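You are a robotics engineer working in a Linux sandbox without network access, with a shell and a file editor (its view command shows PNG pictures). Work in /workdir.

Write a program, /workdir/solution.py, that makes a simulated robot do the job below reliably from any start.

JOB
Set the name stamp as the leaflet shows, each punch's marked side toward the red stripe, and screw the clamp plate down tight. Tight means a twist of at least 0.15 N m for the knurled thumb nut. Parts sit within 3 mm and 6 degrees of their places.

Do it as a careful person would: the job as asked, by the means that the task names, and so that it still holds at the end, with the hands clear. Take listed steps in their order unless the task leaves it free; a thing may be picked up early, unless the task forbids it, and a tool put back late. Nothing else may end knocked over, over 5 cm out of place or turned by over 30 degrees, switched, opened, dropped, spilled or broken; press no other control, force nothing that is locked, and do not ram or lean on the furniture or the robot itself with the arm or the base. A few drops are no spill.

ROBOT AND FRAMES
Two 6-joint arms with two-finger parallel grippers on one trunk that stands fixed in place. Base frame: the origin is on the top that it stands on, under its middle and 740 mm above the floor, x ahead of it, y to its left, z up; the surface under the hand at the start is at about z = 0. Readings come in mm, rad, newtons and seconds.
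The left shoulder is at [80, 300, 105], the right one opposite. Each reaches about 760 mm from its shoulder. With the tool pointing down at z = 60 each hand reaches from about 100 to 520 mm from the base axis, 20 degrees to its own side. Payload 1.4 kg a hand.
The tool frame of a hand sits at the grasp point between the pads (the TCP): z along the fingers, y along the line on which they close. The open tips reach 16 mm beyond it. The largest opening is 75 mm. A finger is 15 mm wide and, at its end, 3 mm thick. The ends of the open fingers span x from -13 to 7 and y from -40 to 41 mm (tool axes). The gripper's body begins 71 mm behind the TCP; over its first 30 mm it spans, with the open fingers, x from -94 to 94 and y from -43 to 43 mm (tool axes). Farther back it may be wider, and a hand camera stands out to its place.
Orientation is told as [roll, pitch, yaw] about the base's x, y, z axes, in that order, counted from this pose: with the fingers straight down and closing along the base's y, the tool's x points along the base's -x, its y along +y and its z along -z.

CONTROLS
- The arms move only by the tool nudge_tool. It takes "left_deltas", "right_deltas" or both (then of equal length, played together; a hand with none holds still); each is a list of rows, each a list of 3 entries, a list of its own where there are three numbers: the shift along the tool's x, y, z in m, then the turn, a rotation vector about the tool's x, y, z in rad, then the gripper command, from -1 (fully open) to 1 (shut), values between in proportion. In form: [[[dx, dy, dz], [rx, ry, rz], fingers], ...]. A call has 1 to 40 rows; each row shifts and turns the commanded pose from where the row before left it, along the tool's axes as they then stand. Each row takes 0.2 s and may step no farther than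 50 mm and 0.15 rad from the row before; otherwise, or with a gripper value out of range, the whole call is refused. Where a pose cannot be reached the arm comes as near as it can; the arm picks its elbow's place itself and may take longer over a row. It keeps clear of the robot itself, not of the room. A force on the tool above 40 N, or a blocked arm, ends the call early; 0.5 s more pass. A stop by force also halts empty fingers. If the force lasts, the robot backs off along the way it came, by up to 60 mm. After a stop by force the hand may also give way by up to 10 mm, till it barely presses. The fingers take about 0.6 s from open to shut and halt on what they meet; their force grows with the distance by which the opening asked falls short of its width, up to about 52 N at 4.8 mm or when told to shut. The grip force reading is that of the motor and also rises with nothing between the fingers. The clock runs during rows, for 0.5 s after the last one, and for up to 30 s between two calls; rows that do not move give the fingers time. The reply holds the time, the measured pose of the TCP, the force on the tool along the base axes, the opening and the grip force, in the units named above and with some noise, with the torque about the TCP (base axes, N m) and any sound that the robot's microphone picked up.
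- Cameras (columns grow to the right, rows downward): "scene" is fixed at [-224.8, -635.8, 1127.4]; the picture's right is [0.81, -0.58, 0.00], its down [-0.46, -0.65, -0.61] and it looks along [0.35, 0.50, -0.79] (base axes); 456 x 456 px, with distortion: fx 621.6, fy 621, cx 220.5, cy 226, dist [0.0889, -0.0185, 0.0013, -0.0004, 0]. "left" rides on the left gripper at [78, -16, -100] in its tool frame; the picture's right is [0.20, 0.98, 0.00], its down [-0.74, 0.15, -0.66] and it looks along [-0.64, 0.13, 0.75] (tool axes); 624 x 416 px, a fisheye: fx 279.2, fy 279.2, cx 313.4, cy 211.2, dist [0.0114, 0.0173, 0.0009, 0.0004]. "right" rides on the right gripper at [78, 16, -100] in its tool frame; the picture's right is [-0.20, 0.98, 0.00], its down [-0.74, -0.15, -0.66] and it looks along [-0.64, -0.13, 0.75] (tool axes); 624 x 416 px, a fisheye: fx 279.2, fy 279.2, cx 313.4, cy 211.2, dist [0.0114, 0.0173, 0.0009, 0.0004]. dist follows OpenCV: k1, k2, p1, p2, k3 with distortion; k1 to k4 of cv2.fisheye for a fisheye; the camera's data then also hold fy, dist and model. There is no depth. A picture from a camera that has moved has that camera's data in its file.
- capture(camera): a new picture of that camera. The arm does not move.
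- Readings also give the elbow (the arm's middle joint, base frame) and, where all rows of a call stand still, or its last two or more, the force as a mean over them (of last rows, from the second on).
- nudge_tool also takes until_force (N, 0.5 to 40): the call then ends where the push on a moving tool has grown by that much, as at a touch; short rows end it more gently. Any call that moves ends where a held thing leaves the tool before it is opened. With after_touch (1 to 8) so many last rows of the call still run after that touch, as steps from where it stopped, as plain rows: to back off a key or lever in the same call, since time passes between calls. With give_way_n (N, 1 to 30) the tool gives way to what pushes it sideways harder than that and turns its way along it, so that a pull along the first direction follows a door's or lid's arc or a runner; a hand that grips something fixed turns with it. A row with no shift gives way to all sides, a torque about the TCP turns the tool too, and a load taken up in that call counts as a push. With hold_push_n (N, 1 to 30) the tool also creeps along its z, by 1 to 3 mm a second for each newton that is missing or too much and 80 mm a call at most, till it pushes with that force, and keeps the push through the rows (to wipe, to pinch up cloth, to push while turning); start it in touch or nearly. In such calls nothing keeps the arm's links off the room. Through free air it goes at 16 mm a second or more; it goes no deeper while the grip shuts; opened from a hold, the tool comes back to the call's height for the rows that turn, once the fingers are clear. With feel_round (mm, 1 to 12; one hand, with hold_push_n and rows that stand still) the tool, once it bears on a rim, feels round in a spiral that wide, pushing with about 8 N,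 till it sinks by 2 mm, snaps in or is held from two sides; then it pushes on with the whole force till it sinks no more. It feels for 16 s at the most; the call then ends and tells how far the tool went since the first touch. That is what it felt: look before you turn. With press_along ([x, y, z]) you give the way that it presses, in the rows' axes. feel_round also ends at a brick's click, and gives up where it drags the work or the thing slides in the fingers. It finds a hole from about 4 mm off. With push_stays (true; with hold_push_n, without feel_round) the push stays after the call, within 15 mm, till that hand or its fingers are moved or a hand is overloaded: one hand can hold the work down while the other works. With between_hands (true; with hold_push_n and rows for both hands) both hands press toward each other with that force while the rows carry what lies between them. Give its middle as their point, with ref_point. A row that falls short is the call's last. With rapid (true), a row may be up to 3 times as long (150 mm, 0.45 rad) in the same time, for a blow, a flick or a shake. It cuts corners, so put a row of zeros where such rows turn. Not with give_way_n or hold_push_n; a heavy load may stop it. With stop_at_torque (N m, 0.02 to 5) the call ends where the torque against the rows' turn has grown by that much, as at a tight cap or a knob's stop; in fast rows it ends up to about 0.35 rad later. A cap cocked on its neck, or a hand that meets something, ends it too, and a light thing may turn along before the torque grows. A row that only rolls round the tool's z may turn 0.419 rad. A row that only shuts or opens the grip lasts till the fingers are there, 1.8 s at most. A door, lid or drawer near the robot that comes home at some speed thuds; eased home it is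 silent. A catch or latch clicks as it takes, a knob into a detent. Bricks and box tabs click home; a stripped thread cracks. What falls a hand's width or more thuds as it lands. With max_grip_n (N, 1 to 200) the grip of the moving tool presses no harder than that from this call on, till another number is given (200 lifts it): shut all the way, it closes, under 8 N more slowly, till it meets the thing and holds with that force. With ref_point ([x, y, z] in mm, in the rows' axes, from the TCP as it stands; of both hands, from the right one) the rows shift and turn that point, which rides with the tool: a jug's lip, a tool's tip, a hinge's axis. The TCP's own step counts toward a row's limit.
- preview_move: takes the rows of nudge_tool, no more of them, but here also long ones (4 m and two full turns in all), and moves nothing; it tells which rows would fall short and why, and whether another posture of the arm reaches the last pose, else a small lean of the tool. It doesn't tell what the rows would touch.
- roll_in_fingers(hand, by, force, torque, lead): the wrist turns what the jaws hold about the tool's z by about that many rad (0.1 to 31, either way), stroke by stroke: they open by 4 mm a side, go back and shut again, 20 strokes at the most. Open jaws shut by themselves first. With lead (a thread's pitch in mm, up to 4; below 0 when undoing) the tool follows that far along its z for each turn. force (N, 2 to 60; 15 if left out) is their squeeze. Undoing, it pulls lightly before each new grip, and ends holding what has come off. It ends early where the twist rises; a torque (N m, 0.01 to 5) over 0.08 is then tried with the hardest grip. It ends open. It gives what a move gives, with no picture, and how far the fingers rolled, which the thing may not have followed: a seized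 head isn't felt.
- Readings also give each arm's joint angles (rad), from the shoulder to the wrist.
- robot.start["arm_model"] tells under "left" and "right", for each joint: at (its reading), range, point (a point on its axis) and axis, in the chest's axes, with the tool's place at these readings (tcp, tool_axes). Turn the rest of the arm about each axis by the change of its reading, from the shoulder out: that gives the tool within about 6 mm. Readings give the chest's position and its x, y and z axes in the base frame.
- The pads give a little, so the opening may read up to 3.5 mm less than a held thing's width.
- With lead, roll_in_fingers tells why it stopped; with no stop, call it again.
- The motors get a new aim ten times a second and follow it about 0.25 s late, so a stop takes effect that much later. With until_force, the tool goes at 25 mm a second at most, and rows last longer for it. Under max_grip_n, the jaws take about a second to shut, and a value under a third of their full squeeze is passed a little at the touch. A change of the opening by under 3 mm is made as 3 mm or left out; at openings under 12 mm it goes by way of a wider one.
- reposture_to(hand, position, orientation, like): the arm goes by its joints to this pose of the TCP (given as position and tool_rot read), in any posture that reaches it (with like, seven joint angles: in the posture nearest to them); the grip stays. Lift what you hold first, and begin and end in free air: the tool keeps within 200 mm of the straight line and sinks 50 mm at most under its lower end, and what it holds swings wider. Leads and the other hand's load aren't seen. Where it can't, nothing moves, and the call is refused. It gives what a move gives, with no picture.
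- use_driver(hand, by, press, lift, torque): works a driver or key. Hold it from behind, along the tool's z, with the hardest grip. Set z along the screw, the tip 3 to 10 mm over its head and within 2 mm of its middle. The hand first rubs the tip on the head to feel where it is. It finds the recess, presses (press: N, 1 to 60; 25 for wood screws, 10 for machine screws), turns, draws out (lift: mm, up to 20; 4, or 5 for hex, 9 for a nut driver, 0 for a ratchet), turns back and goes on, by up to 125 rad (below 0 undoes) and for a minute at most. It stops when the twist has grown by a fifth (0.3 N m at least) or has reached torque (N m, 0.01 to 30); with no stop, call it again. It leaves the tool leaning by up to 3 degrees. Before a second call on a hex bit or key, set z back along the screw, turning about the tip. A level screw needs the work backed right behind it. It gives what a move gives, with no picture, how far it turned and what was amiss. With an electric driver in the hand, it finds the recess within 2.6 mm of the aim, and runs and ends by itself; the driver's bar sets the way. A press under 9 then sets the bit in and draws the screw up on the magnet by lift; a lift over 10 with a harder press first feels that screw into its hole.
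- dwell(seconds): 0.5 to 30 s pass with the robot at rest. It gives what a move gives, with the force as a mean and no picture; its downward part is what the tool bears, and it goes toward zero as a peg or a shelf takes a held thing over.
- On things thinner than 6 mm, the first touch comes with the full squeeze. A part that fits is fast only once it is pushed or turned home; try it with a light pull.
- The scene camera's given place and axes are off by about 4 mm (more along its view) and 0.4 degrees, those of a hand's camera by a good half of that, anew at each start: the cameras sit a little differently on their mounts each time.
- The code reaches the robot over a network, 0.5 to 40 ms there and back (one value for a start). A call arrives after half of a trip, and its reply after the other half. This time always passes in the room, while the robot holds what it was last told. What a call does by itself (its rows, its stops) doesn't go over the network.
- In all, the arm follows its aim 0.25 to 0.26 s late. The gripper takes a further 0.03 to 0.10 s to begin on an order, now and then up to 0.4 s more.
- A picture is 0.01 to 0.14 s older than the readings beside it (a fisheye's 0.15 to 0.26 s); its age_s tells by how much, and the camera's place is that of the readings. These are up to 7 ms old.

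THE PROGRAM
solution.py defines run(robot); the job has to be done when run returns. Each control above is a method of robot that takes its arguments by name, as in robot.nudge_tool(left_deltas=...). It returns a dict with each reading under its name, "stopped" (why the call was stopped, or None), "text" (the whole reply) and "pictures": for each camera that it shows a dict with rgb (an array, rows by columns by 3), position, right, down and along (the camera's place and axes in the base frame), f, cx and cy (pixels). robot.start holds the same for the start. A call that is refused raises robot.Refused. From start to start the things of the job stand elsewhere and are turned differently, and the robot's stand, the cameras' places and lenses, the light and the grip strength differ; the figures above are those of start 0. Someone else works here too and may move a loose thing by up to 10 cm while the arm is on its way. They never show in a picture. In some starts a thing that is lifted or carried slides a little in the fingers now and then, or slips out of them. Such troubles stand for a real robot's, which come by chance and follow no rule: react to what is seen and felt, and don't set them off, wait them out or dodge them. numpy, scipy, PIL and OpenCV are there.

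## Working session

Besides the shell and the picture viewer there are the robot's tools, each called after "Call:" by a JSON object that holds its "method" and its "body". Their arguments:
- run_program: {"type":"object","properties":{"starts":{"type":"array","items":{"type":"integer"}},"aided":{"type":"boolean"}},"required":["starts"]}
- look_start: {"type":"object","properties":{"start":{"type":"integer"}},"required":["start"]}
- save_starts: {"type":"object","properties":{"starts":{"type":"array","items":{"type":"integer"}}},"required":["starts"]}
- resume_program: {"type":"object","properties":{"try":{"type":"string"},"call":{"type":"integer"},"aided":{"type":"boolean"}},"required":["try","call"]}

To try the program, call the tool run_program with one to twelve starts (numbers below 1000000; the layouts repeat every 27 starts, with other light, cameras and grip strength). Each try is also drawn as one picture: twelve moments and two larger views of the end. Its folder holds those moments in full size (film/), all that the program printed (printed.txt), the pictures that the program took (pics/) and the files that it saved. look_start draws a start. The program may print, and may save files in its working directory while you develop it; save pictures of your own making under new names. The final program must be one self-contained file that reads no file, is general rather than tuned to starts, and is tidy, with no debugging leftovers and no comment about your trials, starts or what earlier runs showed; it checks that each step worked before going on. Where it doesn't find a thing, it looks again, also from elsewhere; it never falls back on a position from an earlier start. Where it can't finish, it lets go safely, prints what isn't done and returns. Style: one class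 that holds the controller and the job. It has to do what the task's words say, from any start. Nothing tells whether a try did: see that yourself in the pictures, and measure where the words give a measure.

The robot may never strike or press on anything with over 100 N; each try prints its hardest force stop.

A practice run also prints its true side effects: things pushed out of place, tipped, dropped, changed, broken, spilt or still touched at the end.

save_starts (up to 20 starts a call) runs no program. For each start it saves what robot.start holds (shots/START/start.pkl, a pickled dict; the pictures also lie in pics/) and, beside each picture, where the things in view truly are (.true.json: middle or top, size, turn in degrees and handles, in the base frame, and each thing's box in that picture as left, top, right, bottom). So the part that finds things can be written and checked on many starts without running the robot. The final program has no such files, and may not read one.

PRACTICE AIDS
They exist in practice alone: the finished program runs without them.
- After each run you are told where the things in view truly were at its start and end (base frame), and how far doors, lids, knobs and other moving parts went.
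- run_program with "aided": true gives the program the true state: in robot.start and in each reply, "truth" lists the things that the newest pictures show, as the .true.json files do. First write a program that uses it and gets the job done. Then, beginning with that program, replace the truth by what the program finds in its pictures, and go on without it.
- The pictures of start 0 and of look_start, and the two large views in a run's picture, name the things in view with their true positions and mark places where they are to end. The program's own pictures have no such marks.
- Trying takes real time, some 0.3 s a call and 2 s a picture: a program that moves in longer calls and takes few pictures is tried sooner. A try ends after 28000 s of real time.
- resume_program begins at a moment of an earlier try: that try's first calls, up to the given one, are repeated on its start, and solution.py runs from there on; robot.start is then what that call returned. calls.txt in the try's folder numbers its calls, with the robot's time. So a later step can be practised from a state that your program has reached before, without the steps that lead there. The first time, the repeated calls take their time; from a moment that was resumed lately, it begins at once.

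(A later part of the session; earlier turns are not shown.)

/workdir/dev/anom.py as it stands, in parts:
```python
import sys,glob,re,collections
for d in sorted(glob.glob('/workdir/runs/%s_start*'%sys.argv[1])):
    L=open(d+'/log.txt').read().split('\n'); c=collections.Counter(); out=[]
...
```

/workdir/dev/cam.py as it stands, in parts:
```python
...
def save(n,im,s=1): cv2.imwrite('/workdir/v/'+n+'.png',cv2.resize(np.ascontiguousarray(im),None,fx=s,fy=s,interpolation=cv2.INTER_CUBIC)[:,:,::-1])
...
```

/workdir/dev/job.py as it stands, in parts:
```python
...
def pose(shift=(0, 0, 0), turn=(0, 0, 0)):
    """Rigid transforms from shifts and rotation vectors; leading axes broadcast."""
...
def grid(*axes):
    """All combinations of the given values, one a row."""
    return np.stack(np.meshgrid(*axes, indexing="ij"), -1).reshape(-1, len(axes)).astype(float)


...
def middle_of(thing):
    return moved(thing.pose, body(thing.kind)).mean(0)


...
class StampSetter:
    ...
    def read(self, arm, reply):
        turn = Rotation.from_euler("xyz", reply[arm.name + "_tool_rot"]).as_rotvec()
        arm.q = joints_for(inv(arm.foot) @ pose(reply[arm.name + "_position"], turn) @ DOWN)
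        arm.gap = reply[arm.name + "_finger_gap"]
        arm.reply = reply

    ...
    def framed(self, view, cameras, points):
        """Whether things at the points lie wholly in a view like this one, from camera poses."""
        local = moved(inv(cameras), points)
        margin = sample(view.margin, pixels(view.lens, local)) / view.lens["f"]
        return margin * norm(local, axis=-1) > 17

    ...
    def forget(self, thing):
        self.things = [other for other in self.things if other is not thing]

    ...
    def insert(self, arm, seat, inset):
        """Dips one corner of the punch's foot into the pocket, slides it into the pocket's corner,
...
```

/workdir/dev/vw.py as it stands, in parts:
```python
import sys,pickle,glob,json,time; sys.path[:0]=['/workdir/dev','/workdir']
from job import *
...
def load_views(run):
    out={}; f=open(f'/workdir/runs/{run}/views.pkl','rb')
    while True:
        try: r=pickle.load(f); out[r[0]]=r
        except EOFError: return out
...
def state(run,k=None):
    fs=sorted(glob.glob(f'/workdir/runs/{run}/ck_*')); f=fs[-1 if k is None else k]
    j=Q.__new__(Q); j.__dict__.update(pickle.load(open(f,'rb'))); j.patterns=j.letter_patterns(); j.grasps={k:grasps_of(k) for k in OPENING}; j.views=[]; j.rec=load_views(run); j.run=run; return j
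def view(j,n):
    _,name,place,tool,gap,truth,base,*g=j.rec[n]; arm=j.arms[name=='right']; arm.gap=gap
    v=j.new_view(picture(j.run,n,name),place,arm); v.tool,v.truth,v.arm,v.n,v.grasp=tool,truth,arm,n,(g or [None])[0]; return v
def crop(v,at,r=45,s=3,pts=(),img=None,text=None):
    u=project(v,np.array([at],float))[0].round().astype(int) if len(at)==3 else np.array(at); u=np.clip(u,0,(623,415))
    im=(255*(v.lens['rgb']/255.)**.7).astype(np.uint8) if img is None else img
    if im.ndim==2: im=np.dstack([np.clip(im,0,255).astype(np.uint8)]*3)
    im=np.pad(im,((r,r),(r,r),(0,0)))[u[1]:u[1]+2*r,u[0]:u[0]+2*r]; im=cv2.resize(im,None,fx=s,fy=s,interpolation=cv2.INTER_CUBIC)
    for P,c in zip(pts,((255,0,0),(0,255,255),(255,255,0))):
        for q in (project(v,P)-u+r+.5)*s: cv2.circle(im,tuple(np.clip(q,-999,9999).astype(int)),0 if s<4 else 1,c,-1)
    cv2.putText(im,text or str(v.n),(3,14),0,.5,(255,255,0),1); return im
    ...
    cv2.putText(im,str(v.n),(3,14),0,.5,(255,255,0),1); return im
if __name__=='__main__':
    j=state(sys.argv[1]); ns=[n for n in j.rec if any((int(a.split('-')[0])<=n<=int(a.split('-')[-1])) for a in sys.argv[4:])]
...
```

Call:
{"method": "run_program", "body": {"starts": [135,136,140,142,147,151,156,158,159], "aided": true}}

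```text
start 135: the program ran to its end; ended at 1450 s after 740 calls; force stops 0; side effects: none; picture: runs/035_start135/film.png
truly, at the start (base frame, mm): letter punch middle [223.0, -336.0, 25.0], turned -54.0 degrees; letter punch middle [398.0, 201.0, 25.0], turned -53.0 degrees; letter punch middle [160.0, 103.0, 16.0], turned -21.0 degrees; letter punch middle [318.0, 99.0, 25.0], turned 90.0 degrees; letter punch middle [342.0, 156.0, 25.0], turned 174.0 degrees; letter punch middle [493.0, -276.0, 25.0], turned 100.0 degrees; letter punch middle [437.0, 258.0, 25.0], turned -17.0 degrees; letter punch middle [444.0, 96.0, 25.0], turned 41.0 degrees; letter punch middle [236.0, 225.0, 25.0], turned 177.0 degrees; letter punch middle [477.0, -12.0, 25.0], turned -133.0 degrees; letter punch middle [165.0, -53.0, 16.0], turned -60.0 degrees; letter punch middle [442.0, 15.0, 25.0], turned -61.0 degrees; clamp plate middle [260.0, 0.0, 22.0], turned -90.0 degrees; knurled thumb nut middle [488.0, 32.0, 14.0], turned 168.0 degrees; knurled thumb nut middle [467.0, -143.0, 14.0], turned 55.0 degrees; spare punch middle [326.0, -276.0, 25.0], turned -85.0 degrees
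truly, at the end (base frame, mm): letter punch middle [390.0, -66.0, 31.0], turned -91.0 degrees; letter punch middle [390.0, -47.0, 31.0], turned -90.0 degrees; letter punch middle [390.0, -28.0, 31.0], turned -89.0 degrees; letter punch middle [360.0, -19.0, 31.0], turned -90.0 degrees; letter punch middle [331.0, -2.0, 25.0], turned -172.0 degrees; letter punch middle [342.0, 156.0, 25.0], turned 174.0 degrees; letter punch middle [390.0, 48.0, 31.0], turned -91.0 degrees; letter punch middle [390.0, 67.0, 31.0], turned -91.0 degrees; letter punch middle [360.0, -38.0, 31.0], turned -90.0 degrees; letter punch middle [390.0, -9.0, 31.0], turned -89.0 degrees; letter punch middle [390.0, 10.0, 31.0], turned -90.0 degrees; letter punch middle [463.0, -80.0, 25.0], turned -1.0 degrees; letter punch middle [390.0, 28.0, 31.0], turned -90.0 degrees; clamp plate middle [260.0, 0.0, 22.0], turned -90.0 degrees; knurled thumb nut middle [488.0, 32.0, 14.0], turned 168.0 degrees; knurled thumb nut middle [467.0, -143.0, 14.0], turned 56.0 degrees
Trouble with punch 3 of line 1: a pose is out of reach.
Trouble with punch 6 of line 1: sabotage.
Trouble with punch 1 of line 2: sabotage.
Trouble with punch 3 of line 2: sabotage.
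Trouble with punch 3 of line 2: no punch A was found.
Trouble with punch 3 of line 2: no punch A was found.
Trouble with punch 3 of line 2: no punch A was found.
Trouble with punch 3 of line 2: no punch A was found.
Trouble with punch 3 of line 2: no punch A was found.
Trouble with punch 3 of line 2: no punch A was found.
Trouble with punch 3 of line 2: no punch A was found.
Not done: punch 3 of line 2, punch 4 of line 2, punch 5 of line 2, the clamp plate.

start 136: the program ran to its end; ended at 1968 s after 1030 calls; force stops 0; side effects: none; picture: runs/035_start136/film.png
truly, at the start (base frame, mm): letter punch middle [184.0, -231.0, 25.0], turned 152.0 degrees; letter punch middle [267.0, 23.0, 25.0], turned -75.0 degrees; letter punch middle [118.0, 195.0, 16.0], turned -99.0 degrees; letter punch middle [390.0, 223.0, 25.0], turned -118.0 degrees; letter punch middle [158.0, 16.0, 25.0], turned -155.0 degrees; letter punch middle [266.0, 123.0, 25.0], turned -116.0 degrees; letter punch middle [347.0, -215.0, 25.0], turned 158.0 degrees; letter punch middle [340.0, 395.0, 25.0], turned 104.0 degrees; letter punch middle [389.0, -51.0, 25.0], turned -162.0 degrees; letter punch middle [240.0, 458.0, 25.0], turned 69.0 degrees; letter punch middle [397.0, 115.0, 25.0], turned -47.0 degrees; letter punch middle [179.0, -79.0, 25.0], turned -161.0 degrees; letter punch middle [398.0, -110.0, 25.0], turned 76.0 degrees; clamp plate middle [210.0, 100.0, 22.0], turned -90.0 degrees; knurled thumb nut middle [428.0, 273.0, 14.0], turned 11.0 degrees; knurled thumb nut middle [403.0, 63.0, 14.0], turned -179.0 degrees
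truly, at the end (base frame, mm): letter punch middle [340.0, 34.0, 31.0], turned -90.0 degrees; letter punch middle [340.0, 53.0, 31.0], turned -91.0 degrees; letter punch middle [340.0, 71.0, 31.0], turned -89.0 degrees; letter punch middle [310.0, 81.0, 31.0], turned -90.0 degrees; letter punch middle [310.0, 100.0, 31.0], turned -90.0 degrees; letter punch middle [310.0, 138.0, 31.0], turned -90.0 degrees; letter punch middle [340.0, 147.0, 31.0], turned -90.0 degrees; letter punch middle [340.0, 167.0, 31.0], turned -90.0 degrees; letter punch middle [310.0, 62.0, 31.0], turned -90.0 degrees; letter punch middle [340.0, 90.0, 31.0], turned -90.0 degrees; letter punch middle [340.0, 109.0, 31.0], turned -89.0 degrees; letter punch middle [340.0, 129.0, 31.0], turned -90.0 degrees; letter punch middle [310.0, 119.0, 31.0], turned -90.0 degrees; clamp plate middle [324.0, 101.0, 30.0], turned -90.0 degrees; knurled thumb nut middle [428.0, 273.0, 14.0], turned 11.0 degrees; knurled thumb nut middle [403.0, 63.0, 14.0], turned -179.0 degrees
Trouble with punch 1 of line 1: stopped in row 20 (right hand): the held thing left the tool; the commanded pose is now the measured one.
Trouble with punch 1 of line 1: the punch is no longer where it was seen.
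Trouble with punch 3 of line 1: sabotage.
Trouble with punch 6 of line 1: sabotage.
Trouble with punch 7 of line 1: the punch has slid in the fingers.
Trouble with punch 7 of line 1: the punch has slid in the fingers.
Trouble with punch 7 of line 1: the punch has slid in the fingers.
Trouble with punch 1 of line 2: sabotage.
Trouble with punch 3 of line 2: a pose is out of reach.
Trouble with punch 5 of line 2: stopped in row 9 (left hand): the held thing left the tool; the commanded pose is now the measured one.
Trouble with punch 5 of line 2: sabotage.

start 140: the program ran to its end; ended at 1088 s after 595 calls; force stops 0; side effects: none; picture: runs/035_start140/film.png
truly, at the start (base frame, mm): letter punch middle [273.0, -303.0, 25.0], turned 136.0 degrees; letter punch middle [497.0, 277.0, 25.0], turned -146.0 degrees; letter punch middle [188.0, 40.0, 25.0], turned 15.0 degrees; letter punch middle [432.0, 57.0, 25.0], turned -131.0 degrees; letter punch middle [194.0, -96.0, 25.0], turned 67.0 degrees; letter punch middle [470.0, 42.0, 25.0], turned -44.0 degrees; letter punch middle [419.0, -206.0, 25.0], turned -115.0 degrees; letter punch middle [373.0, 334.0, 25.0], turned 35.0 degrees; letter punch middle [504.0, -157.0, 25.0], turned -28.0 degrees; letter punch middle [237.0, 359.0, 25.0], turned -112.0 degrees; letter punch middle [400.0, 250.0, 25.0], turned -129.0 degrees; letter punch middle [255.0, -179.0, 25.0], turned -39.0 degrees; letter punch middle [478.0, -83.0, 25.0], turned -27.0 degrees; clamp plate middle [260.0, 50.0, 22.0], turned -90.0 degrees; knurled thumb nut middle [479.0, 87.0, 14.0], turned -168.0 degrees; knurled thumb nut middle [465.0, -39.0, 14.0], turned -2.0 degrees
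truly, at the end (base frame, mm): letter punch middle [390.0, -17.0, 31.0], turned -91.0 degrees; letter punch middle [391.0, 1.0, 31.0], turned -90.0 degrees; letter punch middle [391.0, 21.0, 31.0], turned -90.0 degrees; letter punch middle [390.0, 40.0, 31.0], turned -90.0 degrees; letter punch middle [194.0, -96.0, 25.0], turned 67.0 degrees; letter punch middle [436.0, 34.0, 17.0], turned -147.0 degrees; letter punch middle [419.0, -206.0, 25.0], turned -115.0 degrees; letter punch middle [391.0, 59.0, 31.0], turned -90.0 degrees; letter punch middle [504.0, -157.0, 25.0], turned -28.0 degrees; letter punch middle [237.0, 359.0, 25.0], turned -113.0 degrees; letter punch middle [400.0, 250.0, 25.0], turned -129.0 degrees; letter punch middle [393.0, 84.0, 33.0], turned 0.0 degrees; letter punch middle [455.0, 143.0, 25.0], turned 18.0 degrees; clamp plate middle [260.0, 50.0, 22.0], turned -90.0 degrees; knurled thumb nut middle [479.0, 87.0, 14.0], turned -168.0 degrees; knurled thumb nut middle [465.0, -39.0, 14.0], turned -2.0 degrees
Trouble with punch 3 of line 1: sabotage.
Trouble with punch 6 of line 1: sabotage.
Trouble with punch 6 of line 1: the punch has slid in the fingers.
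Trouble with punch 6 of line 1: the punch has slid in the fingers.
Trouble with punch 6 of line 1: the punch has slid in the fingers.
Trouble with punch 6 of line 1: the punch has slid in the fingers.
Trouble with punch 6 of line 1: the punch has slid in the fingers.
Trouble with punch 6 of line 1: the punch has slid in the fingers.
Trouble with punch 6 of line 1: the punch has slid in the fingers.
Not done: punch 6 of line 1, punch 7 of line 1, punch 8 of line 1, punch 1 of line 2, punch 2 of line 2, punch 3 of line 2, punch 4 of line 2, punch 5 of line 2, the clamp plate.

start 142: the program ran to its end; ended at 1343 s after 720 calls; force stops 0; side effects: none; picture: runs/035_start142/film.png
truly, at the start (base frame, mm): letter punch middle [149.0, -125.0, 25.0], turned 90.0 degrees; letter punch middle [398.0, 219.0, 25.0], turned -132.0 degrees; letter punch middle [449.0, 121.0, 25.0], turned -110.0 degrees; letter punch middle [121.0, 113.0, 16.0], turned -53.0 degrees; letter punch middle [353.0, 226.0, 25.0], turned -74.0 degrees; letter punch middle [358.0, -328.0, 25.0], turned 24.0 degrees; letter punch middle [351.0, 292.0, 25.0], turned 74.0 degrees; letter punch middle [357.0, -204.0, 25.0], turned 112.0 degrees; letter punch middle [155.0, 169.0, 25.0], turned 48.0 degrees; letter punch middle [355.0, 160.0, 25.0], turned 8.0 degrees; letter punch middle [435.0, -230.0, 25.0], turned -56.0 degrees; clamp plate middle [210.0, 0.0, 22.0], turned -90.0 degrees; knurled thumb nut middle [403.0, 123.0, 14.0], turned -81.0 degrees; knurled thumb nut middle [389.0, -126.0, 14.0], turned 56.0 degrees; spare punch middle [276.0, -276.0, 25.0], turned -85.0 degrees; spare punch middle [276.0, -228.0, 25.0], turned -93.0 degrees
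truly, at the end (base frame, mm): letter punch middle [340.0, -66.0, 31.0], turned -90.0 degrees; letter punch middle [340.0, -47.0, 31.0], turned -90.0 degrees; letter punch middle [340.0, -29.0, 31.0], turned -90.0 degrees; letter punch middle [340.0, -9.0, 31.0], turned -90.0 degrees; letter punch middle [340.0, 10.0, 31.0], turned -89.0 degrees; letter punch middle [310.0, 38.0, 31.0], turned -89.0 degrees; letter punch middle [340.0, 48.0, 31.0], turned -89.0 degrees; letter punch middle [340.0, 67.0, 31.0], turned -89.0 degrees; letter punch middle [310.0, -38.0, 31.0], turned -90.0 degrees; letter punch middle [310.0, -19.0, 31.0], turned -89.0 degrees; letter punch middle [310.0, 0.0, 31.0], turned -90.0 degrees; letter punch middle [340.0, 29.0, 31.0], turned -89.0 degrees; letter punch middle [310.0, 19.0, 31.0], turned -89.0 degrees; clamp plate middle [325.0, 1.0, 30.0], turned -90.0 degrees; knurled thumb nut middle [403.0, 123.0, 14.0], turned -81.0 degrees; knurled thumb nut middle [389.0, -126.0, 14.0], turned 56.0 degrees
Trouble with punch 3 of line 1: sabotage.
Trouble with punch 3 of line 1: the punch has slid in the fingers.
Trouble with punch 6 of line 1: sabotage.
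Trouble with punch 1 of line 2: sabotage.
Trouble with punch 3 of line 2: sabotage.
Trouble with punch 5 of line 2: sabotage.

start 147: the program ran to its end; ended at 1364 s after 698 calls; force stops 0; side effects: none; picture: runs/035_start147/film.png
truly, at the start (base frame, mm): letter punch middle [143.0, -161.0, 25.0], turned -23.0 degrees; letter punch middle [261.0, 16.0, 25.0], turned -29.0 degrees; letter punch middle [115.0, 24.0, 16.0], turned -31.0 degrees; letter punch middle [390.0, 270.0, 25.0], turned 34.0 degrees; letter punch middle [152.0, -198.0, 25.0], turned -75.0 degrees; letter punch middle [385.0, -5.0, 25.0], turned 28.0 degrees; letter punch middle [350.0, -292.0, 25.0], turned 14.0 degrees; letter punch middle [443.0, 285.0, 25.0], turned 137.0 degrees; letter punch middle [314.0, -164.0, 25.0], turned 7.0 degrees; letter punch middle [149.0, 92.0, 25.0], turned -126.0 degrees; letter punch middle [435.0, 158.0, 25.0], turned 90.0 degrees; letter punch middle [232.0, -285.0, 25.0], turned 32.0 degrees; letter punch middle [398.0, 70.0, 25.0], turned -30.0 degrees; clamp plate middle [210.0, 50.0, 22.0], turned -90.0 degrees; knurled thumb nut middle [402.0, 219.0, 14.0], turned -79.0 degrees; knurled thumb nut middle [426.0, -23.0, 14.0], turned 173.0 degrees
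truly, at the end (base frame, mm): letter punch middle [340.0, -16.0, 31.0], turned -89.0 degrees; letter punch middle [340.0, 3.0, 31.0], turned -90.0 degrees; letter punch middle [340.0, 22.0, 31.0], turned -90.0 degrees; letter punch middle [310.0, 31.0, 31.0], turned -90.0 degrees; letter punch middle [340.0, 117.0, 31.0], turned -89.0 degrees; letter punch middle [340.0, 79.0, 31.0], turned -90.0 degrees; letter punch middle [340.0, 98.0, 31.0], turned -89.0 degrees; letter punch middle [308.0, 47.0, 39.0], turned -180.0 degrees; letter punch middle [310.0, 13.0, 31.0], turned -90.0 degrees; letter punch middle [340.0, 41.0, 31.0], turned -89.0 degrees; letter punch middle [340.0, 60.0, 31.0], turned -90.0 degrees; letter punch middle [232.0, -285.0, 25.0], turned 32.0 degrees; letter punch middle [391.0, -143.0, 25.0], turned 1.0 degrees; clamp plate middle [210.0, 50.0, 22.0], turned -90.0 degrees; knurled thumb nut middle [402.0, 219.0, 14.0], turned -79.0 degrees; knurled thumb nut middle [426.0, -23.0, 14.0], turned 174.0 degrees
Trouble with punch 3 of line 1: a pose is out of reach.
Trouble with punch 6 of line 1: sabotage.
Trouble with punch 1 of line 2: sabotage.
Trouble with punch 3 of line 2: sabotage.
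Trouble with punch 3 of line 2: no punch A was found.
Trouble with punch 3 of line 2: no punch A was found.
Trouble with punch 3 of line 2: no punch A was found.
Trouble with punch 3 of line 2: no punch A was found.
Trouble with punch 3 of line 2: no punch A was found.
Trouble with punch 3 of line 2: no punch A was found.
Trouble with punch 3 of line 2: no punch A was found.
Not done: punch 3 of line 2, punch 4 of line 2, punch 5 of line 2, the clamp plate.

start 151: the program ran to its end; ended at 1317 s after 677 calls; force stops 0; side effects: none; picture: runs/035_start151/film.png
truly, at the start (base frame, mm): letter punch middle [233.0, -216.0, 25.0], turned -122.0 degrees; letter punch middle [315.0, 195.0, 25.0], turned -152.0 degrees; letter punch middle [170.0, 299.0, 16.0], turned 118.0 degrees; letter punch middle [460.0, 190.0, 25.0], turned 32.0 degrees; letter punch middle [173.0, 99.0, 16.0], turned -89.0 degrees; letter punch middle [464.0, 86.0, 25.0], turned -1.0 degrees; letter punch middle [467.0, -282.0, 25.0], turned 167.0 degrees; letter punch middle [378.0, 293.0, 25.0], turned 145.0 degrees; letter punch middle [449.0, -32.0, 25.0], turned -14.0 degrees; letter punch middle [211.0, 337.0, 25.0], turned 96.0 degrees; letter punch middle [466.0, 121.0, 25.0], turned 114.0 degrees; letter punch middle [167.0, 61.0, 16.0], turned -4.0 degrees; letter punch middle [498.0, 20.0, 25.0], turned 71.0 degrees; clamp plate middle [260.0, 50.0, 22.0], turned -90.0 degrees; knurled thumb nut middle [421.0, 239.0, 14.0], turned 7.0 degrees; knurled thumb nut middle [489.0, -150.0, 14.0], turned -3.0 degrees
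truly, at the end (base frame, mm): letter punch middle [390.0, -16.0, 31.0], turned -90.0 degrees; letter punch middle [390.0, 3.0, 31.0], turned -90.0 degrees; letter punch middle [390.0, 22.0, 31.0], turned -90.0 degrees; letter punch middle [390.0, 41.0, 31.0], turned -89.0 degrees; letter punch middle [390.0, 59.0, 31.0], turned -90.0 degrees; letter punch middle [321.0, 222.0, 25.0], turned 141.0 degrees; letter punch middle [390.0, 98.0, 31.0], turned -89.0 degrees; letter punch middle [390.0, 117.0, 31.0], turned -89.0 degrees; letter punch middle [350.0, 33.0, 35.0], turned 75.0 degrees; letter punch middle [211.0, 337.0, 25.0], turned 96.0 degrees; letter punch middle [466.0, 121.0, 25.0], turned 114.0 degrees; letter punch middle [390.0, 79.0, 31.0], turned -90.0 degrees; letter punch middle [498.0, 20.0, 25.0], turned 71.0 degrees; clamp plate middle [260.0, 50.0, 22.0], turned -90.0 degrees; knurled thumb nut middle [421.0, 239.0, 14.0], turned 7.0 degrees; knurled thumb nut middle [489.0, -150.0, 14.0], turned -3.0 degrees
Trouble with punch 3 of line 1: sabotage.
Trouble with punch 6 of line 1: sabotage.
Trouble with punch 1 of line 2: sabotage.
Trouble with punch 1 of line 2: no punch B was found.
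Trouble with punch 1 of line 2: no punch B was found.
Trouble with punch 1 of line 2: no punch B was found.
Trouble with punch 1 of line 2: no punch B was found.
Trouble with punch 1 of line 2: no punch B was found.
Trouble with punch 1 of line 2: no punch B was found.
Trouble with punch 1 of line 2: no punch B was found.
Not done: punch 1 of line 2, punch 2 of line 2, punch 3 of line 2, punch 4 of line 2, punch 5 of line 2, the clamp plate.

start 156: the program ran to its end; ended at 1468 s after 765 calls; force stops 0; side effects: none; picture: runs/035_start156/film.png
truly, at the start (base frame, mm): letter punch middle [233.0, -359.0, 25.0], turned -111.0 degrees; letter punch middle [491.0, 9.0, 25.0], turned -67.0 degrees; letter punch middle [220.0, 296.0, 25.0], turned -122.0 degrees; letter punch middle [407.0, 108.0, 25.0], turned -68.0 degrees; letter punch middle [207.0, -13.0, 25.0], turned 88.0 degrees; letter punch middle [462.0, 54.0, 25.0], turned 178.0 degrees; letter punch middle [439.0, -338.0, 25.0], turned 162.0 degrees; letter punch middle [419.0, 249.0, 25.0], turned -87.0 degrees; letter punch middle [312.0, -172.0, 25.0], turned 112.0 degrees; letter punch middle [270.0, 315.0, 25.0], turned -70.0 degrees; letter punch middle [504.0, 85.0, 25.0], turned -52.0 degrees; letter punch middle [204.0, -261.0, 25.0], turned -34.0 degrees; letter punch middle [440.0, -124.0, 25.0], turned -23.0 degrees; clamp plate middle [260.0, -50.0, 22.0], turned -90.0 degrees; knurled thumb nut middle [467.0, -52.0, 14.0], turned -76.0 degrees; knurled thumb nut middle [476.0, -207.0, 14.0], turned -160.0 degrees
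truly, at the end (base frame, mm): letter punch middle [390.0, -116.0, 31.0], turned -89.0 degrees; letter punch middle [390.0, -98.0, 31.0], turned -90.0 degrees; letter punch middle [390.0, -78.0, 31.0], turned -90.0 degrees; letter punch middle [390.0, -60.0, 31.0], turned -90.0 degrees; letter punch middle [358.0, -53.0, 39.0], turned -180.0 degrees; letter punch middle [462.0, 54.0, 25.0], turned 178.0 degrees; letter punch middle [390.0, -3.0, 31.0], turned -90.0 degrees; letter punch middle [390.0, 17.0, 31.0], turned -89.0 degrees; letter punch middle [360.0, -88.0, 31.0], turned -90.0 degrees; letter punch middle [360.0, -69.0, 31.0], turned -90.0 degrees; letter punch middle [390.0, -41.0, 31.0], turned -90.0 degrees; letter punch middle [232.0, 121.0, 25.0], turned -100.0 degrees; letter punch middle [390.0, -22.0, 31.0], turned -90.0 degrees; clamp plate middle [260.0, -50.0, 22.0], turned -90.0 degrees; knurled thumb nut middle [467.0, -52.0, 14.0], turned -76.0 degrees; knurled thumb nut middle [476.0, -207.0, 14.0], turned -160.0 degrees
Trouble with punch 3 of line 1: sabotage.
Trouble with punch 6 of line 1: sabotage.
Trouble with punch 1 of line 2: sabotage.
Trouble with punch 3 of line 2: sabotage.
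Trouble with punch 3 of line 2: no punch A was found.
Trouble with punch 3 of line 2: no punch A was found.
Trouble with punch 3 of line 2: no punch A was found.
Trouble with punch 3 of line 2: no punch A was found.
Trouble with punch 3 of line 2: no punch A was found.
Trouble with punch 3 of line 2: no punch A was found.
Trouble with punch 3 of line 2: no punch A was found.
Not done: punch 3 of line 2, punch 4 of line 2, punch 5 of line 2, the clamp plate.

start 158: the program ran to its end; ended at 1796 s after 874 calls; force stops 0; side effects: none; picture: runs/035_start158/film.png
truly, at the start (base frame, mm): letter punch middle [224.0, -215.0, 25.0], turned 169.0 degrees; letter punch middle [365.0, 162.0, 25.0], turned -126.0 degrees; letter punch middle [162.0, -51.0, 16.0], turned -67.0 degrees; letter punch middle [501.0, 39.0, 25.0], turned -59.0 degrees; letter punch middle [205.0, -373.0, 25.0], turned 57.0 degrees; letter punch middle [438.0, -98.0, 25.0], turned -3.0 degrees; letter punch middle [436.0, -308.0, 25.0], turned 47.0 degrees; letter punch middle [408.0, 204.0, 25.0], turned -127.0 degrees; letter punch middle [502.0, -278.0, 25.0], turned 38.0 degrees; letter punch middle [264.0, 262.0, 25.0], turned 87.0 degrees; letter punch middle [314.0, -37.0, 25.0], turned 74.0 degrees; letter punch middle [285.0, -358.0, 25.0], turned -40.0 degrees; letter punch middle [427.0, -183.0, 25.0], turned 179.0 degrees; clamp plate middle [260.0, -50.0, 22.0], turned -90.0 degrees; knurled thumb nut middle [466.0, 178.0, 14.0], turned 41.0 degrees; knurled thumb nut middle [477.0, -160.0, 14.0], turned -153.0 degrees
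truly, at the end (base frame, mm): letter punch middle [390.0, -116.0, 31.0], turned -89.0 degrees; letter punch middle [390.0, -97.0, 31.0], turned -90.0 degrees; letter punch middle [390.0, -78.0, 31.0], turned -90.0 degrees; letter punch middle [390.0, -60.0, 31.0], turned -90.0 degrees; letter punch middle [390.0, -40.0, 31.0], turned -90.0 degrees; letter punch middle [245.0, -221.0, 25.0], turned -80.0 degrees; letter punch middle [390.0, -3.0, 31.0], turned -90.0 degrees; letter punch middle [390.0, 17.0, 31.0], turned -90.0 degrees; letter punch middle [360.0, -88.0, 31.0], turned -90.0 degrees; letter punch middle [360.0, -69.0, 31.0], turned -89.0 degrees; letter punch middle [361.0, -24.0, 33.0], turned 180.0 degrees; letter punch middle [285.0, -358.0, 25.0], turned -40.0 degrees; letter punch middle [390.0, -21.0, 31.0], turned -90.0 degrees; clamp plate middle [260.0, -50.0, 22.0], turned -90.0 degrees; knurled thumb nut middle [466.0, 178.0, 14.0], turned 41.0 degrees; knurled thumb nut middle [477.0, -160.0, 14.0], turned -153.0 degrees
Trouble with punch 3 of line 1: sabotage.
Trouble with punch 4 of line 1: the punch has slid in the fingers.
Trouble with punch 6 of line 1: sabotage.
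Trouble with punch 1 of line 2: sabotage.
Trouble with punch 3 of line 2: sabotage.
Trouble with punch 3 of line 2: no punch A was found.
Trouble with punch 3 of line 2: no punch A was found.
Trouble with punch 3 of line 2: no punch A was found.
Trouble with punch 3 of line 2: no punch A was found.
Trouble with punch 3 of line 2: no punch A was found.
Trouble with punch 3 of line 2: no punch A was found.
Trouble with punch 3 of line 2: no punch A was found.
Not done: punch 3 of line 2, punch 4 of line 2, punch 5 of line 2, the clamp plate.

start 159: the program ran to its end; ended at 1909 s after 987 calls; force stops 0; side effects: none; picture: runs/035_start159/film.png
truly, at the start (base frame, mm): letter punch middle [188.0, -350.0, 25.0], turned -82.0 degrees; letter punch middle [437.0, 72.0, 25.0], turned 104.0 degrees; letter punch middle [225.0, 271.0, 25.0], turned -82.0 degrees; letter punch middle [483.0, 175.0, 25.0], turned 67.0 degrees; letter punch middle [189.0, -61.0, 25.0], turned -147.0 degrees; letter punch middle [434.0, -72.0, 25.0], turned -109.0 degrees; letter punch middle [418.0, -338.0, 25.0], turned 140.0 degrees; letter punch middle [354.0, 241.0, 25.0], turned 72.0 degrees; letter punch middle [445.0, -151.0, 25.0], turned -28.0 degrees; letter punch middle [169.0, 65.0, 16.0], turned -29.0 degrees; letter punch middle [315.0, -48.0, 25.0], turned -33.0 degrees; letter punch middle [170.0, -208.0, 16.0], turned 30.0 degrees; letter punch middle [315.0, -81.0, 25.0], turned -100.0 degrees; clamp plate middle [260.0, -50.0, 22.0], turned -90.0 degrees; knurled thumb nut middle [325.0, 132.0, 14.0], turned 88.0 degrees; knurled thumb nut middle [400.0, -220.0, 14.0], turned 49.0 degrees
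truly, at the end (base frame, mm): letter punch middle [390.0, -116.0, 31.0], turned -90.0 degrees; letter punch middle [390.0, -97.0, 31.0], turned -90.0 degrees; letter punch middle [390.0, -78.0, 31.0], turned -91.0 degrees; letter punch middle [360.0, -69.0, 31.0], turned -89.0 degrees; letter punch middle [390.0, -40.0, 31.0], turned -90.0 degrees; letter punch middle [369.0, -28.0, 50.0], turned -89.0 degrees; letter punch middle [390.0, -2.0, 31.0], turned -90.0 degrees; letter punch middle [360.0, -50.0, 31.0], turned -90.0 degrees; letter punch middle [360.0, -87.0, 31.0], turned -90.0 degrees; letter punch middle [390.0, -59.0, 31.0], turned -89.0 degrees; letter punch middle [390.0, 17.0, 31.0], turned -90.0 degrees; letter punch middle [360.0, -31.0, 31.0], turned -90.0 degrees; letter punch middle [390.0, -21.0, 31.0], turned -90.0 degrees; clamp plate middle [260.0, -50.0, 22.0], turned -90.0 degrees; knurled thumb nut middle [325.0, 132.0, 14.0], turned 88.0 degrees; knurled thumb nut middle [400.0, -220.0, 14.0], turned 49.0 degrees
Trouble with punch 3 of line 1: sabotage.
Trouble with punch 6 of line 1: sabotage.
Trouble with punch 1 of line 2: a pose is out of reach.
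Trouble with punch 3 of line 2: a pose is out of reach.
Trouble with punch 3 of line 2: stopped in row 9 (right hand): the held thing left the tool; the commanded pose is now the measured one.
Trouble with punch 5 of line 2: sabotage.
Trouble with punch 5 of line 2: no punch S was found.
Trouble with punch 5 of line 2: no punch S was found.
Trouble with punch 5 of line 2: no punch S was found.
Trouble with punch 5 of line 2: no punch S was found.
Trouble with punch 5 of line 2: no punch S was found.
Trouble with punch 5 of line 2: no punch S was found.
Trouble with punch 5 of line 2: no punch S was found.
Not done: punch 5 of line 2, the clamp plate.
```

```bash
cd /workdir && cat > dev/t_b.py <<'EOF'
import sys; sys.path.insert(0,'dev')
from vw import *
import glob
tiles=[]
for s in (135,140,147,151,156,158,159):
    run='035_start%d'%s
    L=open('runs/%s/log.txt'%run).read().split('\n')
    sab=[l for l in L if 'SABOTAGE' in l][-1]; n=int(sab.split()[0]); print(s,sab)
    at=np.array([float(x) for x in sab.split('[')[1].rstrip(']').split()]); at[2]=35
    j=state(run,-1)
    ns=[k for k in j.rec if n<k<n+70]
    vs=[view(j,k) for k in ns]
    vs=[v for v in vs if j.framed(v,v.pose,at[None])[0]]
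    vs=sorted(vs,key=lambda v:norm(v.pose[:3,3]-at))[:5]
    tiles+=[crop(v,at,56,2,text='%d %d'%(s,v.n)) for v in vs]
cam.save('a',cam.grid(tiles,5))
EOF
python3 dev/t_b.py
```

```text
135 408 760 SABOTAGE punch A [33.35 -5.09 50.37]
140 245 502 SABOTAGE punch S [40.93 16.64 52.82]
147 390 725 SABOTAGE punch A [15.04  6.2  50.54]
151 400 762 SABOTAGE punch B [ 33.8  -41.15  54.24]
156 433 792 SABOTAGE punch A [17.88  4.79 51.26]
158 578 1098 SABOTAGE punch A [ 9.58 16.41 52.76]
159 670 1260 SABOTAGE punch S [31.72 21.51 51.83]
```

View /workdir/v/a.png

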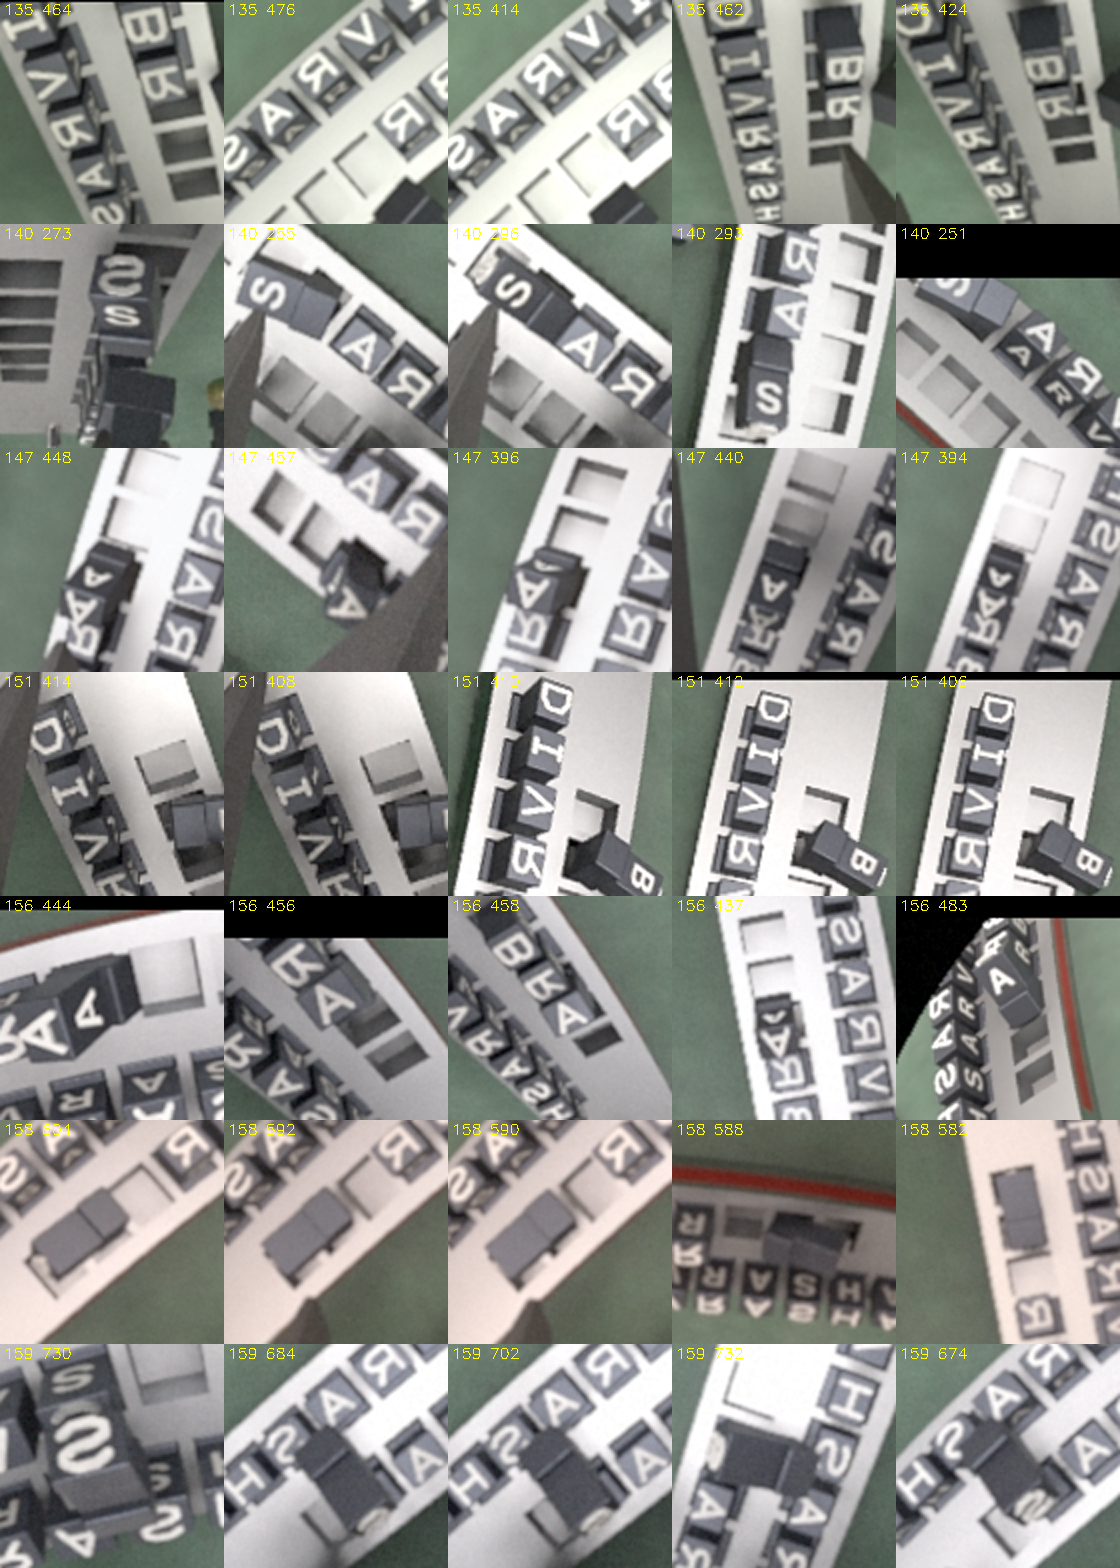

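```bash
cd /workdir && nproc && cat > dev/drops.py <<'EOF'
import sys; sys.path.insert(0,'/workdir/dev')
from vw import *
import glob,os,re
def cases(prefixes=('035',)):
    out=[]
    for d in sorted(sum((glob.glob('/workdir/runs/%s_start*'%p) for p in prefixes),[])):
        run=d.split('/')[-1]
        if not os.path.exists(d+'/views.pkl'): continue
        L=open(d+'/log.txt').read().split('\n')
        cks=sorted(glob.glob(d+'/ck_*')); calls=[int(c[:-4].split('_')[-1]) for c in cks]
        for i,l in enumerate(L):
            if 'TROUBLE punch' in l and ('sabotage' in l or 'left the tool' in l):
                n=int(l.split()[0])
                if n not in calls: continue
                end=next((int(m.split()[0]) for m in L[i:] if ' strays punch' in m),None)
                if end: out.append((run,calls.index(n),n,end))
    return out
def load(case):
    run,k,n,end=case
    j=state(run,k)
    lost=next(a.held for a in j.arms if a.held)
    j.forget(lost)
    for a in j.arms: a.held=None
    j.views=[view(j,c) for c in j.rec if n<c<=end]; j.reads=[]
    # truth: base offset from the holder
    tr={}
    off=None
    for v in j.views:
        for t in v.truth or []:
            if t['name']=='stamp holder': hc=np.array(t['centre'],float)
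    pts=[]
    for v in j.views:
        for t in v.truth or []:
            if 'punch' in t['name']:
                c=np.array(t['centre'],float); c[:2]+=np.array([30,0])-hc[:2]
                if not any(norm(c-p)<2 for p,_ in pts): pts.append((c,t))
    new=[(c,t) for c,t in pts if not any(x.kind=='punch' and norm(middle_of(x)[:2]-c[:2])<5 and abs(middle_of(x)[2]-c[2])<7 for x in j.things)]
    new.sort(key=lambda p:norm(p[0][:2]-lost.pose[:2,3]))
    return j,lost,new
if __name__=='__main__':
    for c in cases(sys.argv[1:]):
        try: j,lost,new=load(c)
        except Exception as e: print(c,'ERR',repr(e)); continue
        print(c,len(j.views),lost.letter,lost.pose[:3,3].round(),[(p.round().tolist(),t['tilt'],t['yaw']) for p,t in new[:2]],sum(bool(t.seat) for t in j.things))
EOF
python3 dev/drops.py 035 031 028 027 026 025 024 023
```

```text
2
('025_start27', 7, 250, 262) 5 A [113. -44.  49.] [([113.0, -43.0, 25.0], 0, -121.0)] 4
('025_start27', 14, 451, 461) ERR UnboundLocalError("cannot access local variable 'hc' where it is not associated with a value")
('026_start68', 2, 129, 140) ERR UnboundLocalError("cannot access local variable 'hc' where it is not associated with a value")
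('026_start73', 9, 392, 404) ERR UnboundLocalError("cannot access local variable 'hc' where it is not associated with a value")
('027_start89', 3, 88, 98) ERR UnboundLocalError("cannot access local variable 'hc' where it is not associated with a value")
('031_start114', 3, 183, 193) ERR UnboundLocalError("cannot access local variable 'hc' where it is not associated with a value")
('031_start114', 14, 502, 515) ERR UnboundLocalError("cannot access local variable 'hc' where it is not associated with a value")
('031_start122', 3, 259, 267) ERR UnboundLocalError("cannot access local variable 'hc' where it is not associated with a value")
('031_start122', 6, 375, 389) ERR UnboundLocalError("cannot access local variable 'hc' where it is not associated with a value")
('035_start135', 8, 218, 228) ERR UnboundLocalError("cannot access local variable 'hc' where it is not associated with a value")
('035_start135', 12, 303, 312) 4 B [ 14. -28.  54.] [([13.0, -28.0, 43.0], 0, 41.0)] 8
('035_start135', 15, 409, 418) ERR UnboundLocalError("cannot access local variable 'hc' where it is not associated with a value")
('035_start136', 2, 68, 78) ERR UnboundLocalError("cannot access local variable 'hc' where it is not associated with a value")
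('035_start136', 6, 219, 228) ERR UnboundLocalError("cannot access local variable 'hc' where it is not associated with a value")
('035_start136', 10, 312, 321) ERR UnboundLocalError("cannot access local variable 'hc' where it is not associated with a value")
('035_start136', 17, 524, 533) ERR UnboundLocalError("cannot access local variable 'hc' where it is not associated with a value")
('035_start136', 23, 809, 819) ERR UnboundLocalError("cannot access local variable 'hc' where it is not associated with a value")
('035_start136', 24, 881, 893) ERR UnboundLocalError("cannot access local variable 'hc' where it is not associated with a value")
('035_start140', 4, 122, 129) ERR UnboundLocalError("cannot access local variable 'hc' where it is not associated with a value")
('035_start140', 8, 246, 253) ERR UnboundLocalError("cannot access local variable 'hc' where it is not associated with a value")
('035_start142', 4, 161, 170) ERR UnboundLocalError("cannot access local variable 'hc' where it is not associated with a value")
('035_start142', 9, 299, 308) ERR UnboundLocalError("cannot access local variable 'hc' where it is not associated with a value")
('035_start142', 13, 389, 398) ERR UnboundLocalError("cannot access local variable 'hc' where it is not associated with a value")
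('035_start142', 16, 463, 470) ERR UnboundLocalError("cannot access local variable 'hc' where it is not associated with a value")
('035_start142', 19, 594, 603) ERR UnboundLocalError("cannot access local variable 'hc' where it is not associated with a value")
('035_start147', 8, 189, 198) 4 S [61. 14. 53.] [([104.0, -24.0, 17.0], 100, -83.0)] 5
('035_start147', 12, 304, 313) ERR UnboundLocalError("cannot access local variable 'hc' where it is not associated with a value")
('035_start147', 15, 391, 398) ERR UnboundLocalError("cannot access local variable 'hc' where it is not associated with a value")
('035_start151', 4, 143, 154) ERR UnboundLocalError("cannot access local variable 'hc' where it is not associated with a value")
('035_start151', 8, 278, 287) ERR UnboundLocalError("cannot access local variable 'hc' where it is not associated with a value")
('035_start151', 12, 401, 410) ERR UnboundLocalError("cannot access local variable 'hc' where it is not associated with a value")
('035_start156', 4, 121, 128) ERR UnboundLocalError("cannot access local variable 'hc' where it is not associated with a value")
('035_start156', 8, 227, 236) ERR UnboundLocalError("cannot access local variable 'hc' where it is not associated with a value")
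('035_start156', 12, 321, 330) ERR UnboundLocalError("cannot access local variable 'hc' where it is not associated with a value")
('035_start156', 15, 434, 441) ERR UnboundLocalError("cannot access local variable 'hc' where it is not associated with a value")
('035_start158', 4, 108, 117) ERR UnboundLocalError("cannot access local variable 'hc' where it is not associated with a value")
('035_start158', 9, 311, 320) ERR UnboundLocalError("cannot access local variable 'hc' where it is not associated with a value")
('035_start158', 13, 448, 455) ERR UnboundLocalError("cannot access local variable 'hc' where it is not associated with a value")
('035_start158', 16, 579, 590) ERR UnboundLocalError("cannot access local variable 'hc' where it is not associated with a value")
('035_start159', 4, 142, 151) 4 V [ 65. -42.  50.] [([89.0, -47.0, 17.0], 100, -109.0)] 2
('035_start159', 8, 329, 336) ERR UnboundLocalError("cannot access local variable 'hc' where it is not associated with a value")
('035_start159', 16, 511, 525) ERR UnboundLocalError("cannot access local variable 'hc' where it is not associated with a value")
('035_start159', 19, 671, 680) ERR UnboundLocalError("cannot access local variable 'hc' where it is not associated with a value")
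```

```bash
cd /workdir && python3 - <<'EOF'
s=open('dev/drops.py').read()
a=s.index("    # truth: base offset"); b=s.index("    pts=[]")
s=s[:a]+"    hc=next(np.array(t['centre'],float) for r in j.rec.values() for t in r[5] or [] if t['name']=='clamp plate')+(115,0,0)\n"+s[b:]
open('dev/drops.py','w').write(s)
EOF
python3 dev/drops.py 035 031 028 027 026 025 024 023 022 021 020; ls runs | sed 's/_start.*//' | uniq -c | tr '\n' ' '
```

```text
('021_start1', 4, 130, 141) 5 V [-76. -31.  54.] [([-63.0, -33.0, 33.0], 69, 0.0)] 2
('021_start23', 4, 124, 133) 4 V [ 15. -63.  54.] [([15.0, -62.0, 43.0], 0, -67.0)] 2
('021_start23', 7, 190, 199) 4 R [21. 64. 53.] [([22.0, 63.0, 43.0], 0, -56.0)] 3
('021_start23', 11, 284, 295) 5 S [51. -3. 55.] [([117.0, -18.0, 17.0], 100, 95.0)] 5
('021_start23', 15, 410, 419) 4 H [37.  8. 53.] [([3.0, 7.0, 35.0], 90, 72.0)] 6
('021_start5', 5, 152, 161) 4 V [ 9. 33. 51.] [([9.0, 32.0, 43.0], 0, 16.0)] 2
('021_start5', 7, 213, 222) 4 R [ 10. -29.  54.] [([16.0, -28.0, 43.0], 0, -136.0)] 3
('021_start5', 9, 291, 300) 4 A [39. 99. 57.] [([39.0, 100.0, 43.0], 0, 34.0)] 4
('021_start5', 11, 381, 390) 4 S [-74.  -1.  49.] [([-63.0, -8.0, 33.0], 68, 0.0)] 5
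('021_start5', 15, 508, 517) 4 H [26. 66. 51.] [([29.0, 64.0, 43.0], 0, -95.0)] 6
('022_start63', 5, 210, 220) 4 R [112. -19.  74.] [([110.0, -55.0, 17.0], 100, -31.0)] 3
('022_start63', 10, 371, 383) 5 S [-100.  179.   63.] [([-106.0, 230.0, 17.0], 90, 147.0)] 5
('022_start63', 19, 698, 708) 4 S [ 46. -99.  75.] [([72.0, -142.0, 17.0], 100, -46.0)] 12
('025_start27', 7, 250, 262) 5 A [113. -44.  49.] [([113.0, -43.0, 25.0], 0, -121.0)] 4
('025_start27', 14, 451, 461) 4 A [-153. -221.   71.] [([-192.0, -263.0, 8.0], 90, 49.0)] 10
('026_start68', 2, 129, 140) 4 None [ -72. -232.   17.] [([-74.0, -264.0, 17.0], 100, 179.0)] 0
('026_start73', 9, 392, 404) 5 H [  35. -187.   46.] [([39.0, -187.0, 25.0], 0, -179.0)] 6
('027_start89', 3, 88, 98) 4 I [ 17. -33.  67.] [([-32.0, 1.0, 17.0], 100, -152.0)] 1
('031_start114', 3, 183, 193) 4 D [-110.  194.   49.] [([-109.0, 191.0, 25.0], 0, 42.0)] 0
('031_start114', 14, 502, 515) 5 A [17.  3. 57.] [([11.0, -3.0, 42.0], 30, -89.0)] 10
('031_start122', 3, 259, 267) 3 I [-26. 184.  66.] [([-24.0, 218.0, 17.0], 100, -132.0)] 1
('031_start122', 6, 375, 389) 6 R [-91. 171.  54.] [([-115.0, 205.0, 17.0], 100, -149.0)] 3
('035_start135', 8, 218, 228) 4 S [20. 17. 52.] [([-38.0, 17.0, 17.0], 100, -51.0)] 5
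('035_start135', 12, 303, 312) 4 B [ 14. -28.  54.] [([13.0, -28.0, 43.0], 0, 41.0)] 8
('035_start135', 15, 409, 418) 4 A [33. -5. 50.] [([-13.0, 2.0, 25.0], 137, -180.0)] 10
('035_start136', 2, 68, 78) 4 D [ 42. -73.  60.] [([43.0, -140.0, 17.0], 90, 63.0)] 0
('035_start136', 6, 219, 228) 4 V [ 23. -39.  51.] [([23.0, -39.0, 43.0], 0, -60.0)] 2
('035_start136', 10, 312, 321) 4 S [48. 44. 53.] [([44.0, 56.0, 35.0], 90, -179.0)] 5
('035_start136', 17, 524, 533) 4 B [ 13. -33.  52.] [([-39.0, -66.0, 17.0], 100, -102.0), ([78.0, 58.0, 17.0], 100, 28.0)] 8
('035_start136', 23, 809, 819) 4 S [ 103. -154.   52.] [([72.0, -163.0, 17.0], 90, -160.0)] 12
('035_start136', 24, 881, 893) 5 S [-12.  37.  48.] [([-35.0, 32.0, 17.0], 100, -99.0)] 12
('035_start140', 4, 122, 129) 3 V [41. -3. 54.] [([41.0, -3.0, 43.0], 0, 16.0)] 2
('035_start140', 8, 246, 253) 3 S [41. 17. 53.] [([42.0, 37.0, 34.0], 90, 16.0)] 5
('035_start142', 4, 161, 170) 4 V [ 51. -56.  53.] [([89.0, -93.0, 17.0], 100, -10.0)] 2
('035_start142', 9, 299, 308) 4 S [66. 42. 52.] [([91.0, 52.0, 17.0], 100, -50.0)] 5
('035_start142', 13, 389, 398) 4 B [ 28. -59.  52.] [([26.0, -60.0, 43.0], 0, 112.0)] 8
('035_start142', 16, 463, 470) 3 A [24.  6. 51.] [([23.0, 6.0, 43.0], 0, 9.0)] 10
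('035_start142', 19, 594, 603) 4 S [14. 56. 51.] [([-42.0, 46.0, 17.0], 90, 5.0)] 12
('035_start147', 8, 189, 198) 4 S [61. 14. 53.] [([104.0, -24.0, 17.0], 100, -83.0)] 5
('035_start147', 12, 304, 313) 4 B [ 20. -38.  51.] [([19.0, -41.0, 43.0], 0, -78.0)] 8
('035_start147', 15, 391, 398) 3 A [15.  6. 51.] [([13.0, -3.0, 39.0], 23, -180.0)] 10
('035_start151', 4, 143, 154) 5 V [ 44. -22.  51.] [([46.0, -29.0, 42.0], 22, 143.0)] 2
('035_start151', 8, 278, 287) 4 S [21. 32. 53.] [([22.0, 31.0, 43.0], 0, -1.0)] 5
('035_start151', 12, 401, 410) 4 B [ 34. -41.  54.] [([5.0, -17.0, 35.0], 90, 75.0)] 8
('035_start156', 4, 121, 128) 3 V [ 21. -29.  53.] [([22.0, -27.0, 43.0], 0, -121.0)] 2
('035_start156', 8, 227, 236) 4 S [64. 24. 52.] [([75.0, -4.0, 17.0], 90, 101.0)] 5
('035_start156', 12, 321, 330) 4 B [ 16. -35.  52.] [([13.0, -49.0, 35.0], 90, 115.0)] 8
('035_start156', 15, 434, 441) 3 A [18.  5. 51.] [([13.0, -3.0, 39.0], 26, 180.0)] 10
('035_start158', 4, 108, 117) 4 V [ 60. -52.  53.] [([82.0, -84.0, 17.0], 90, -152.0), ([115.0, -49.0, 17.0], 90, 176.0)] 2
('035_start158', 9, 311, 320) 4 S [21. 31. 52.] [([22.0, 32.0, 43.0], 0, 179.0)] 5
('035_start158', 13, 448, 455) 3 B [ 33. -42.  54.] [([25.0, -44.0, 43.0], 0, -84.0)] 8
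('035_start158', 16, 579, 590) 5 A [10. 16. 53.] [([16.0, 26.0, 33.0], 72, 180.0)] 10
('035_start159', 4, 142, 151) 4 V [ 65. -42.  50.] [([89.0, -47.0, 17.0], 100, -109.0)] 2
('035_start159', 8, 329, 336) 3 S [58. 35. 50.] [([56.0, 34.0, 43.0], 0, -99.0)] 5
('035_start159', 16, 511, 525) 5 A [-68. 221.  57.] [([-105.0, 232.0, 17.0], 100, -93.0)] 10
('035_start159', 19, 671, 680) 4 S [32. 22. 52.] [([24.0, 22.0, 50.0], 59, -89.0)] 12
      1 003       1 004       1 005       1 006       3 007       1 008       1 009       1 010       1 011       1 012       3 013       3 014       2 015       4 016       2 017       3 018       4 019      12 020       6 021       9 022       6 023       6 024       8 025       9 026       9 027       1 028       1 029       9 030       8 031       1 032       1 033       1 034       9 035 
```

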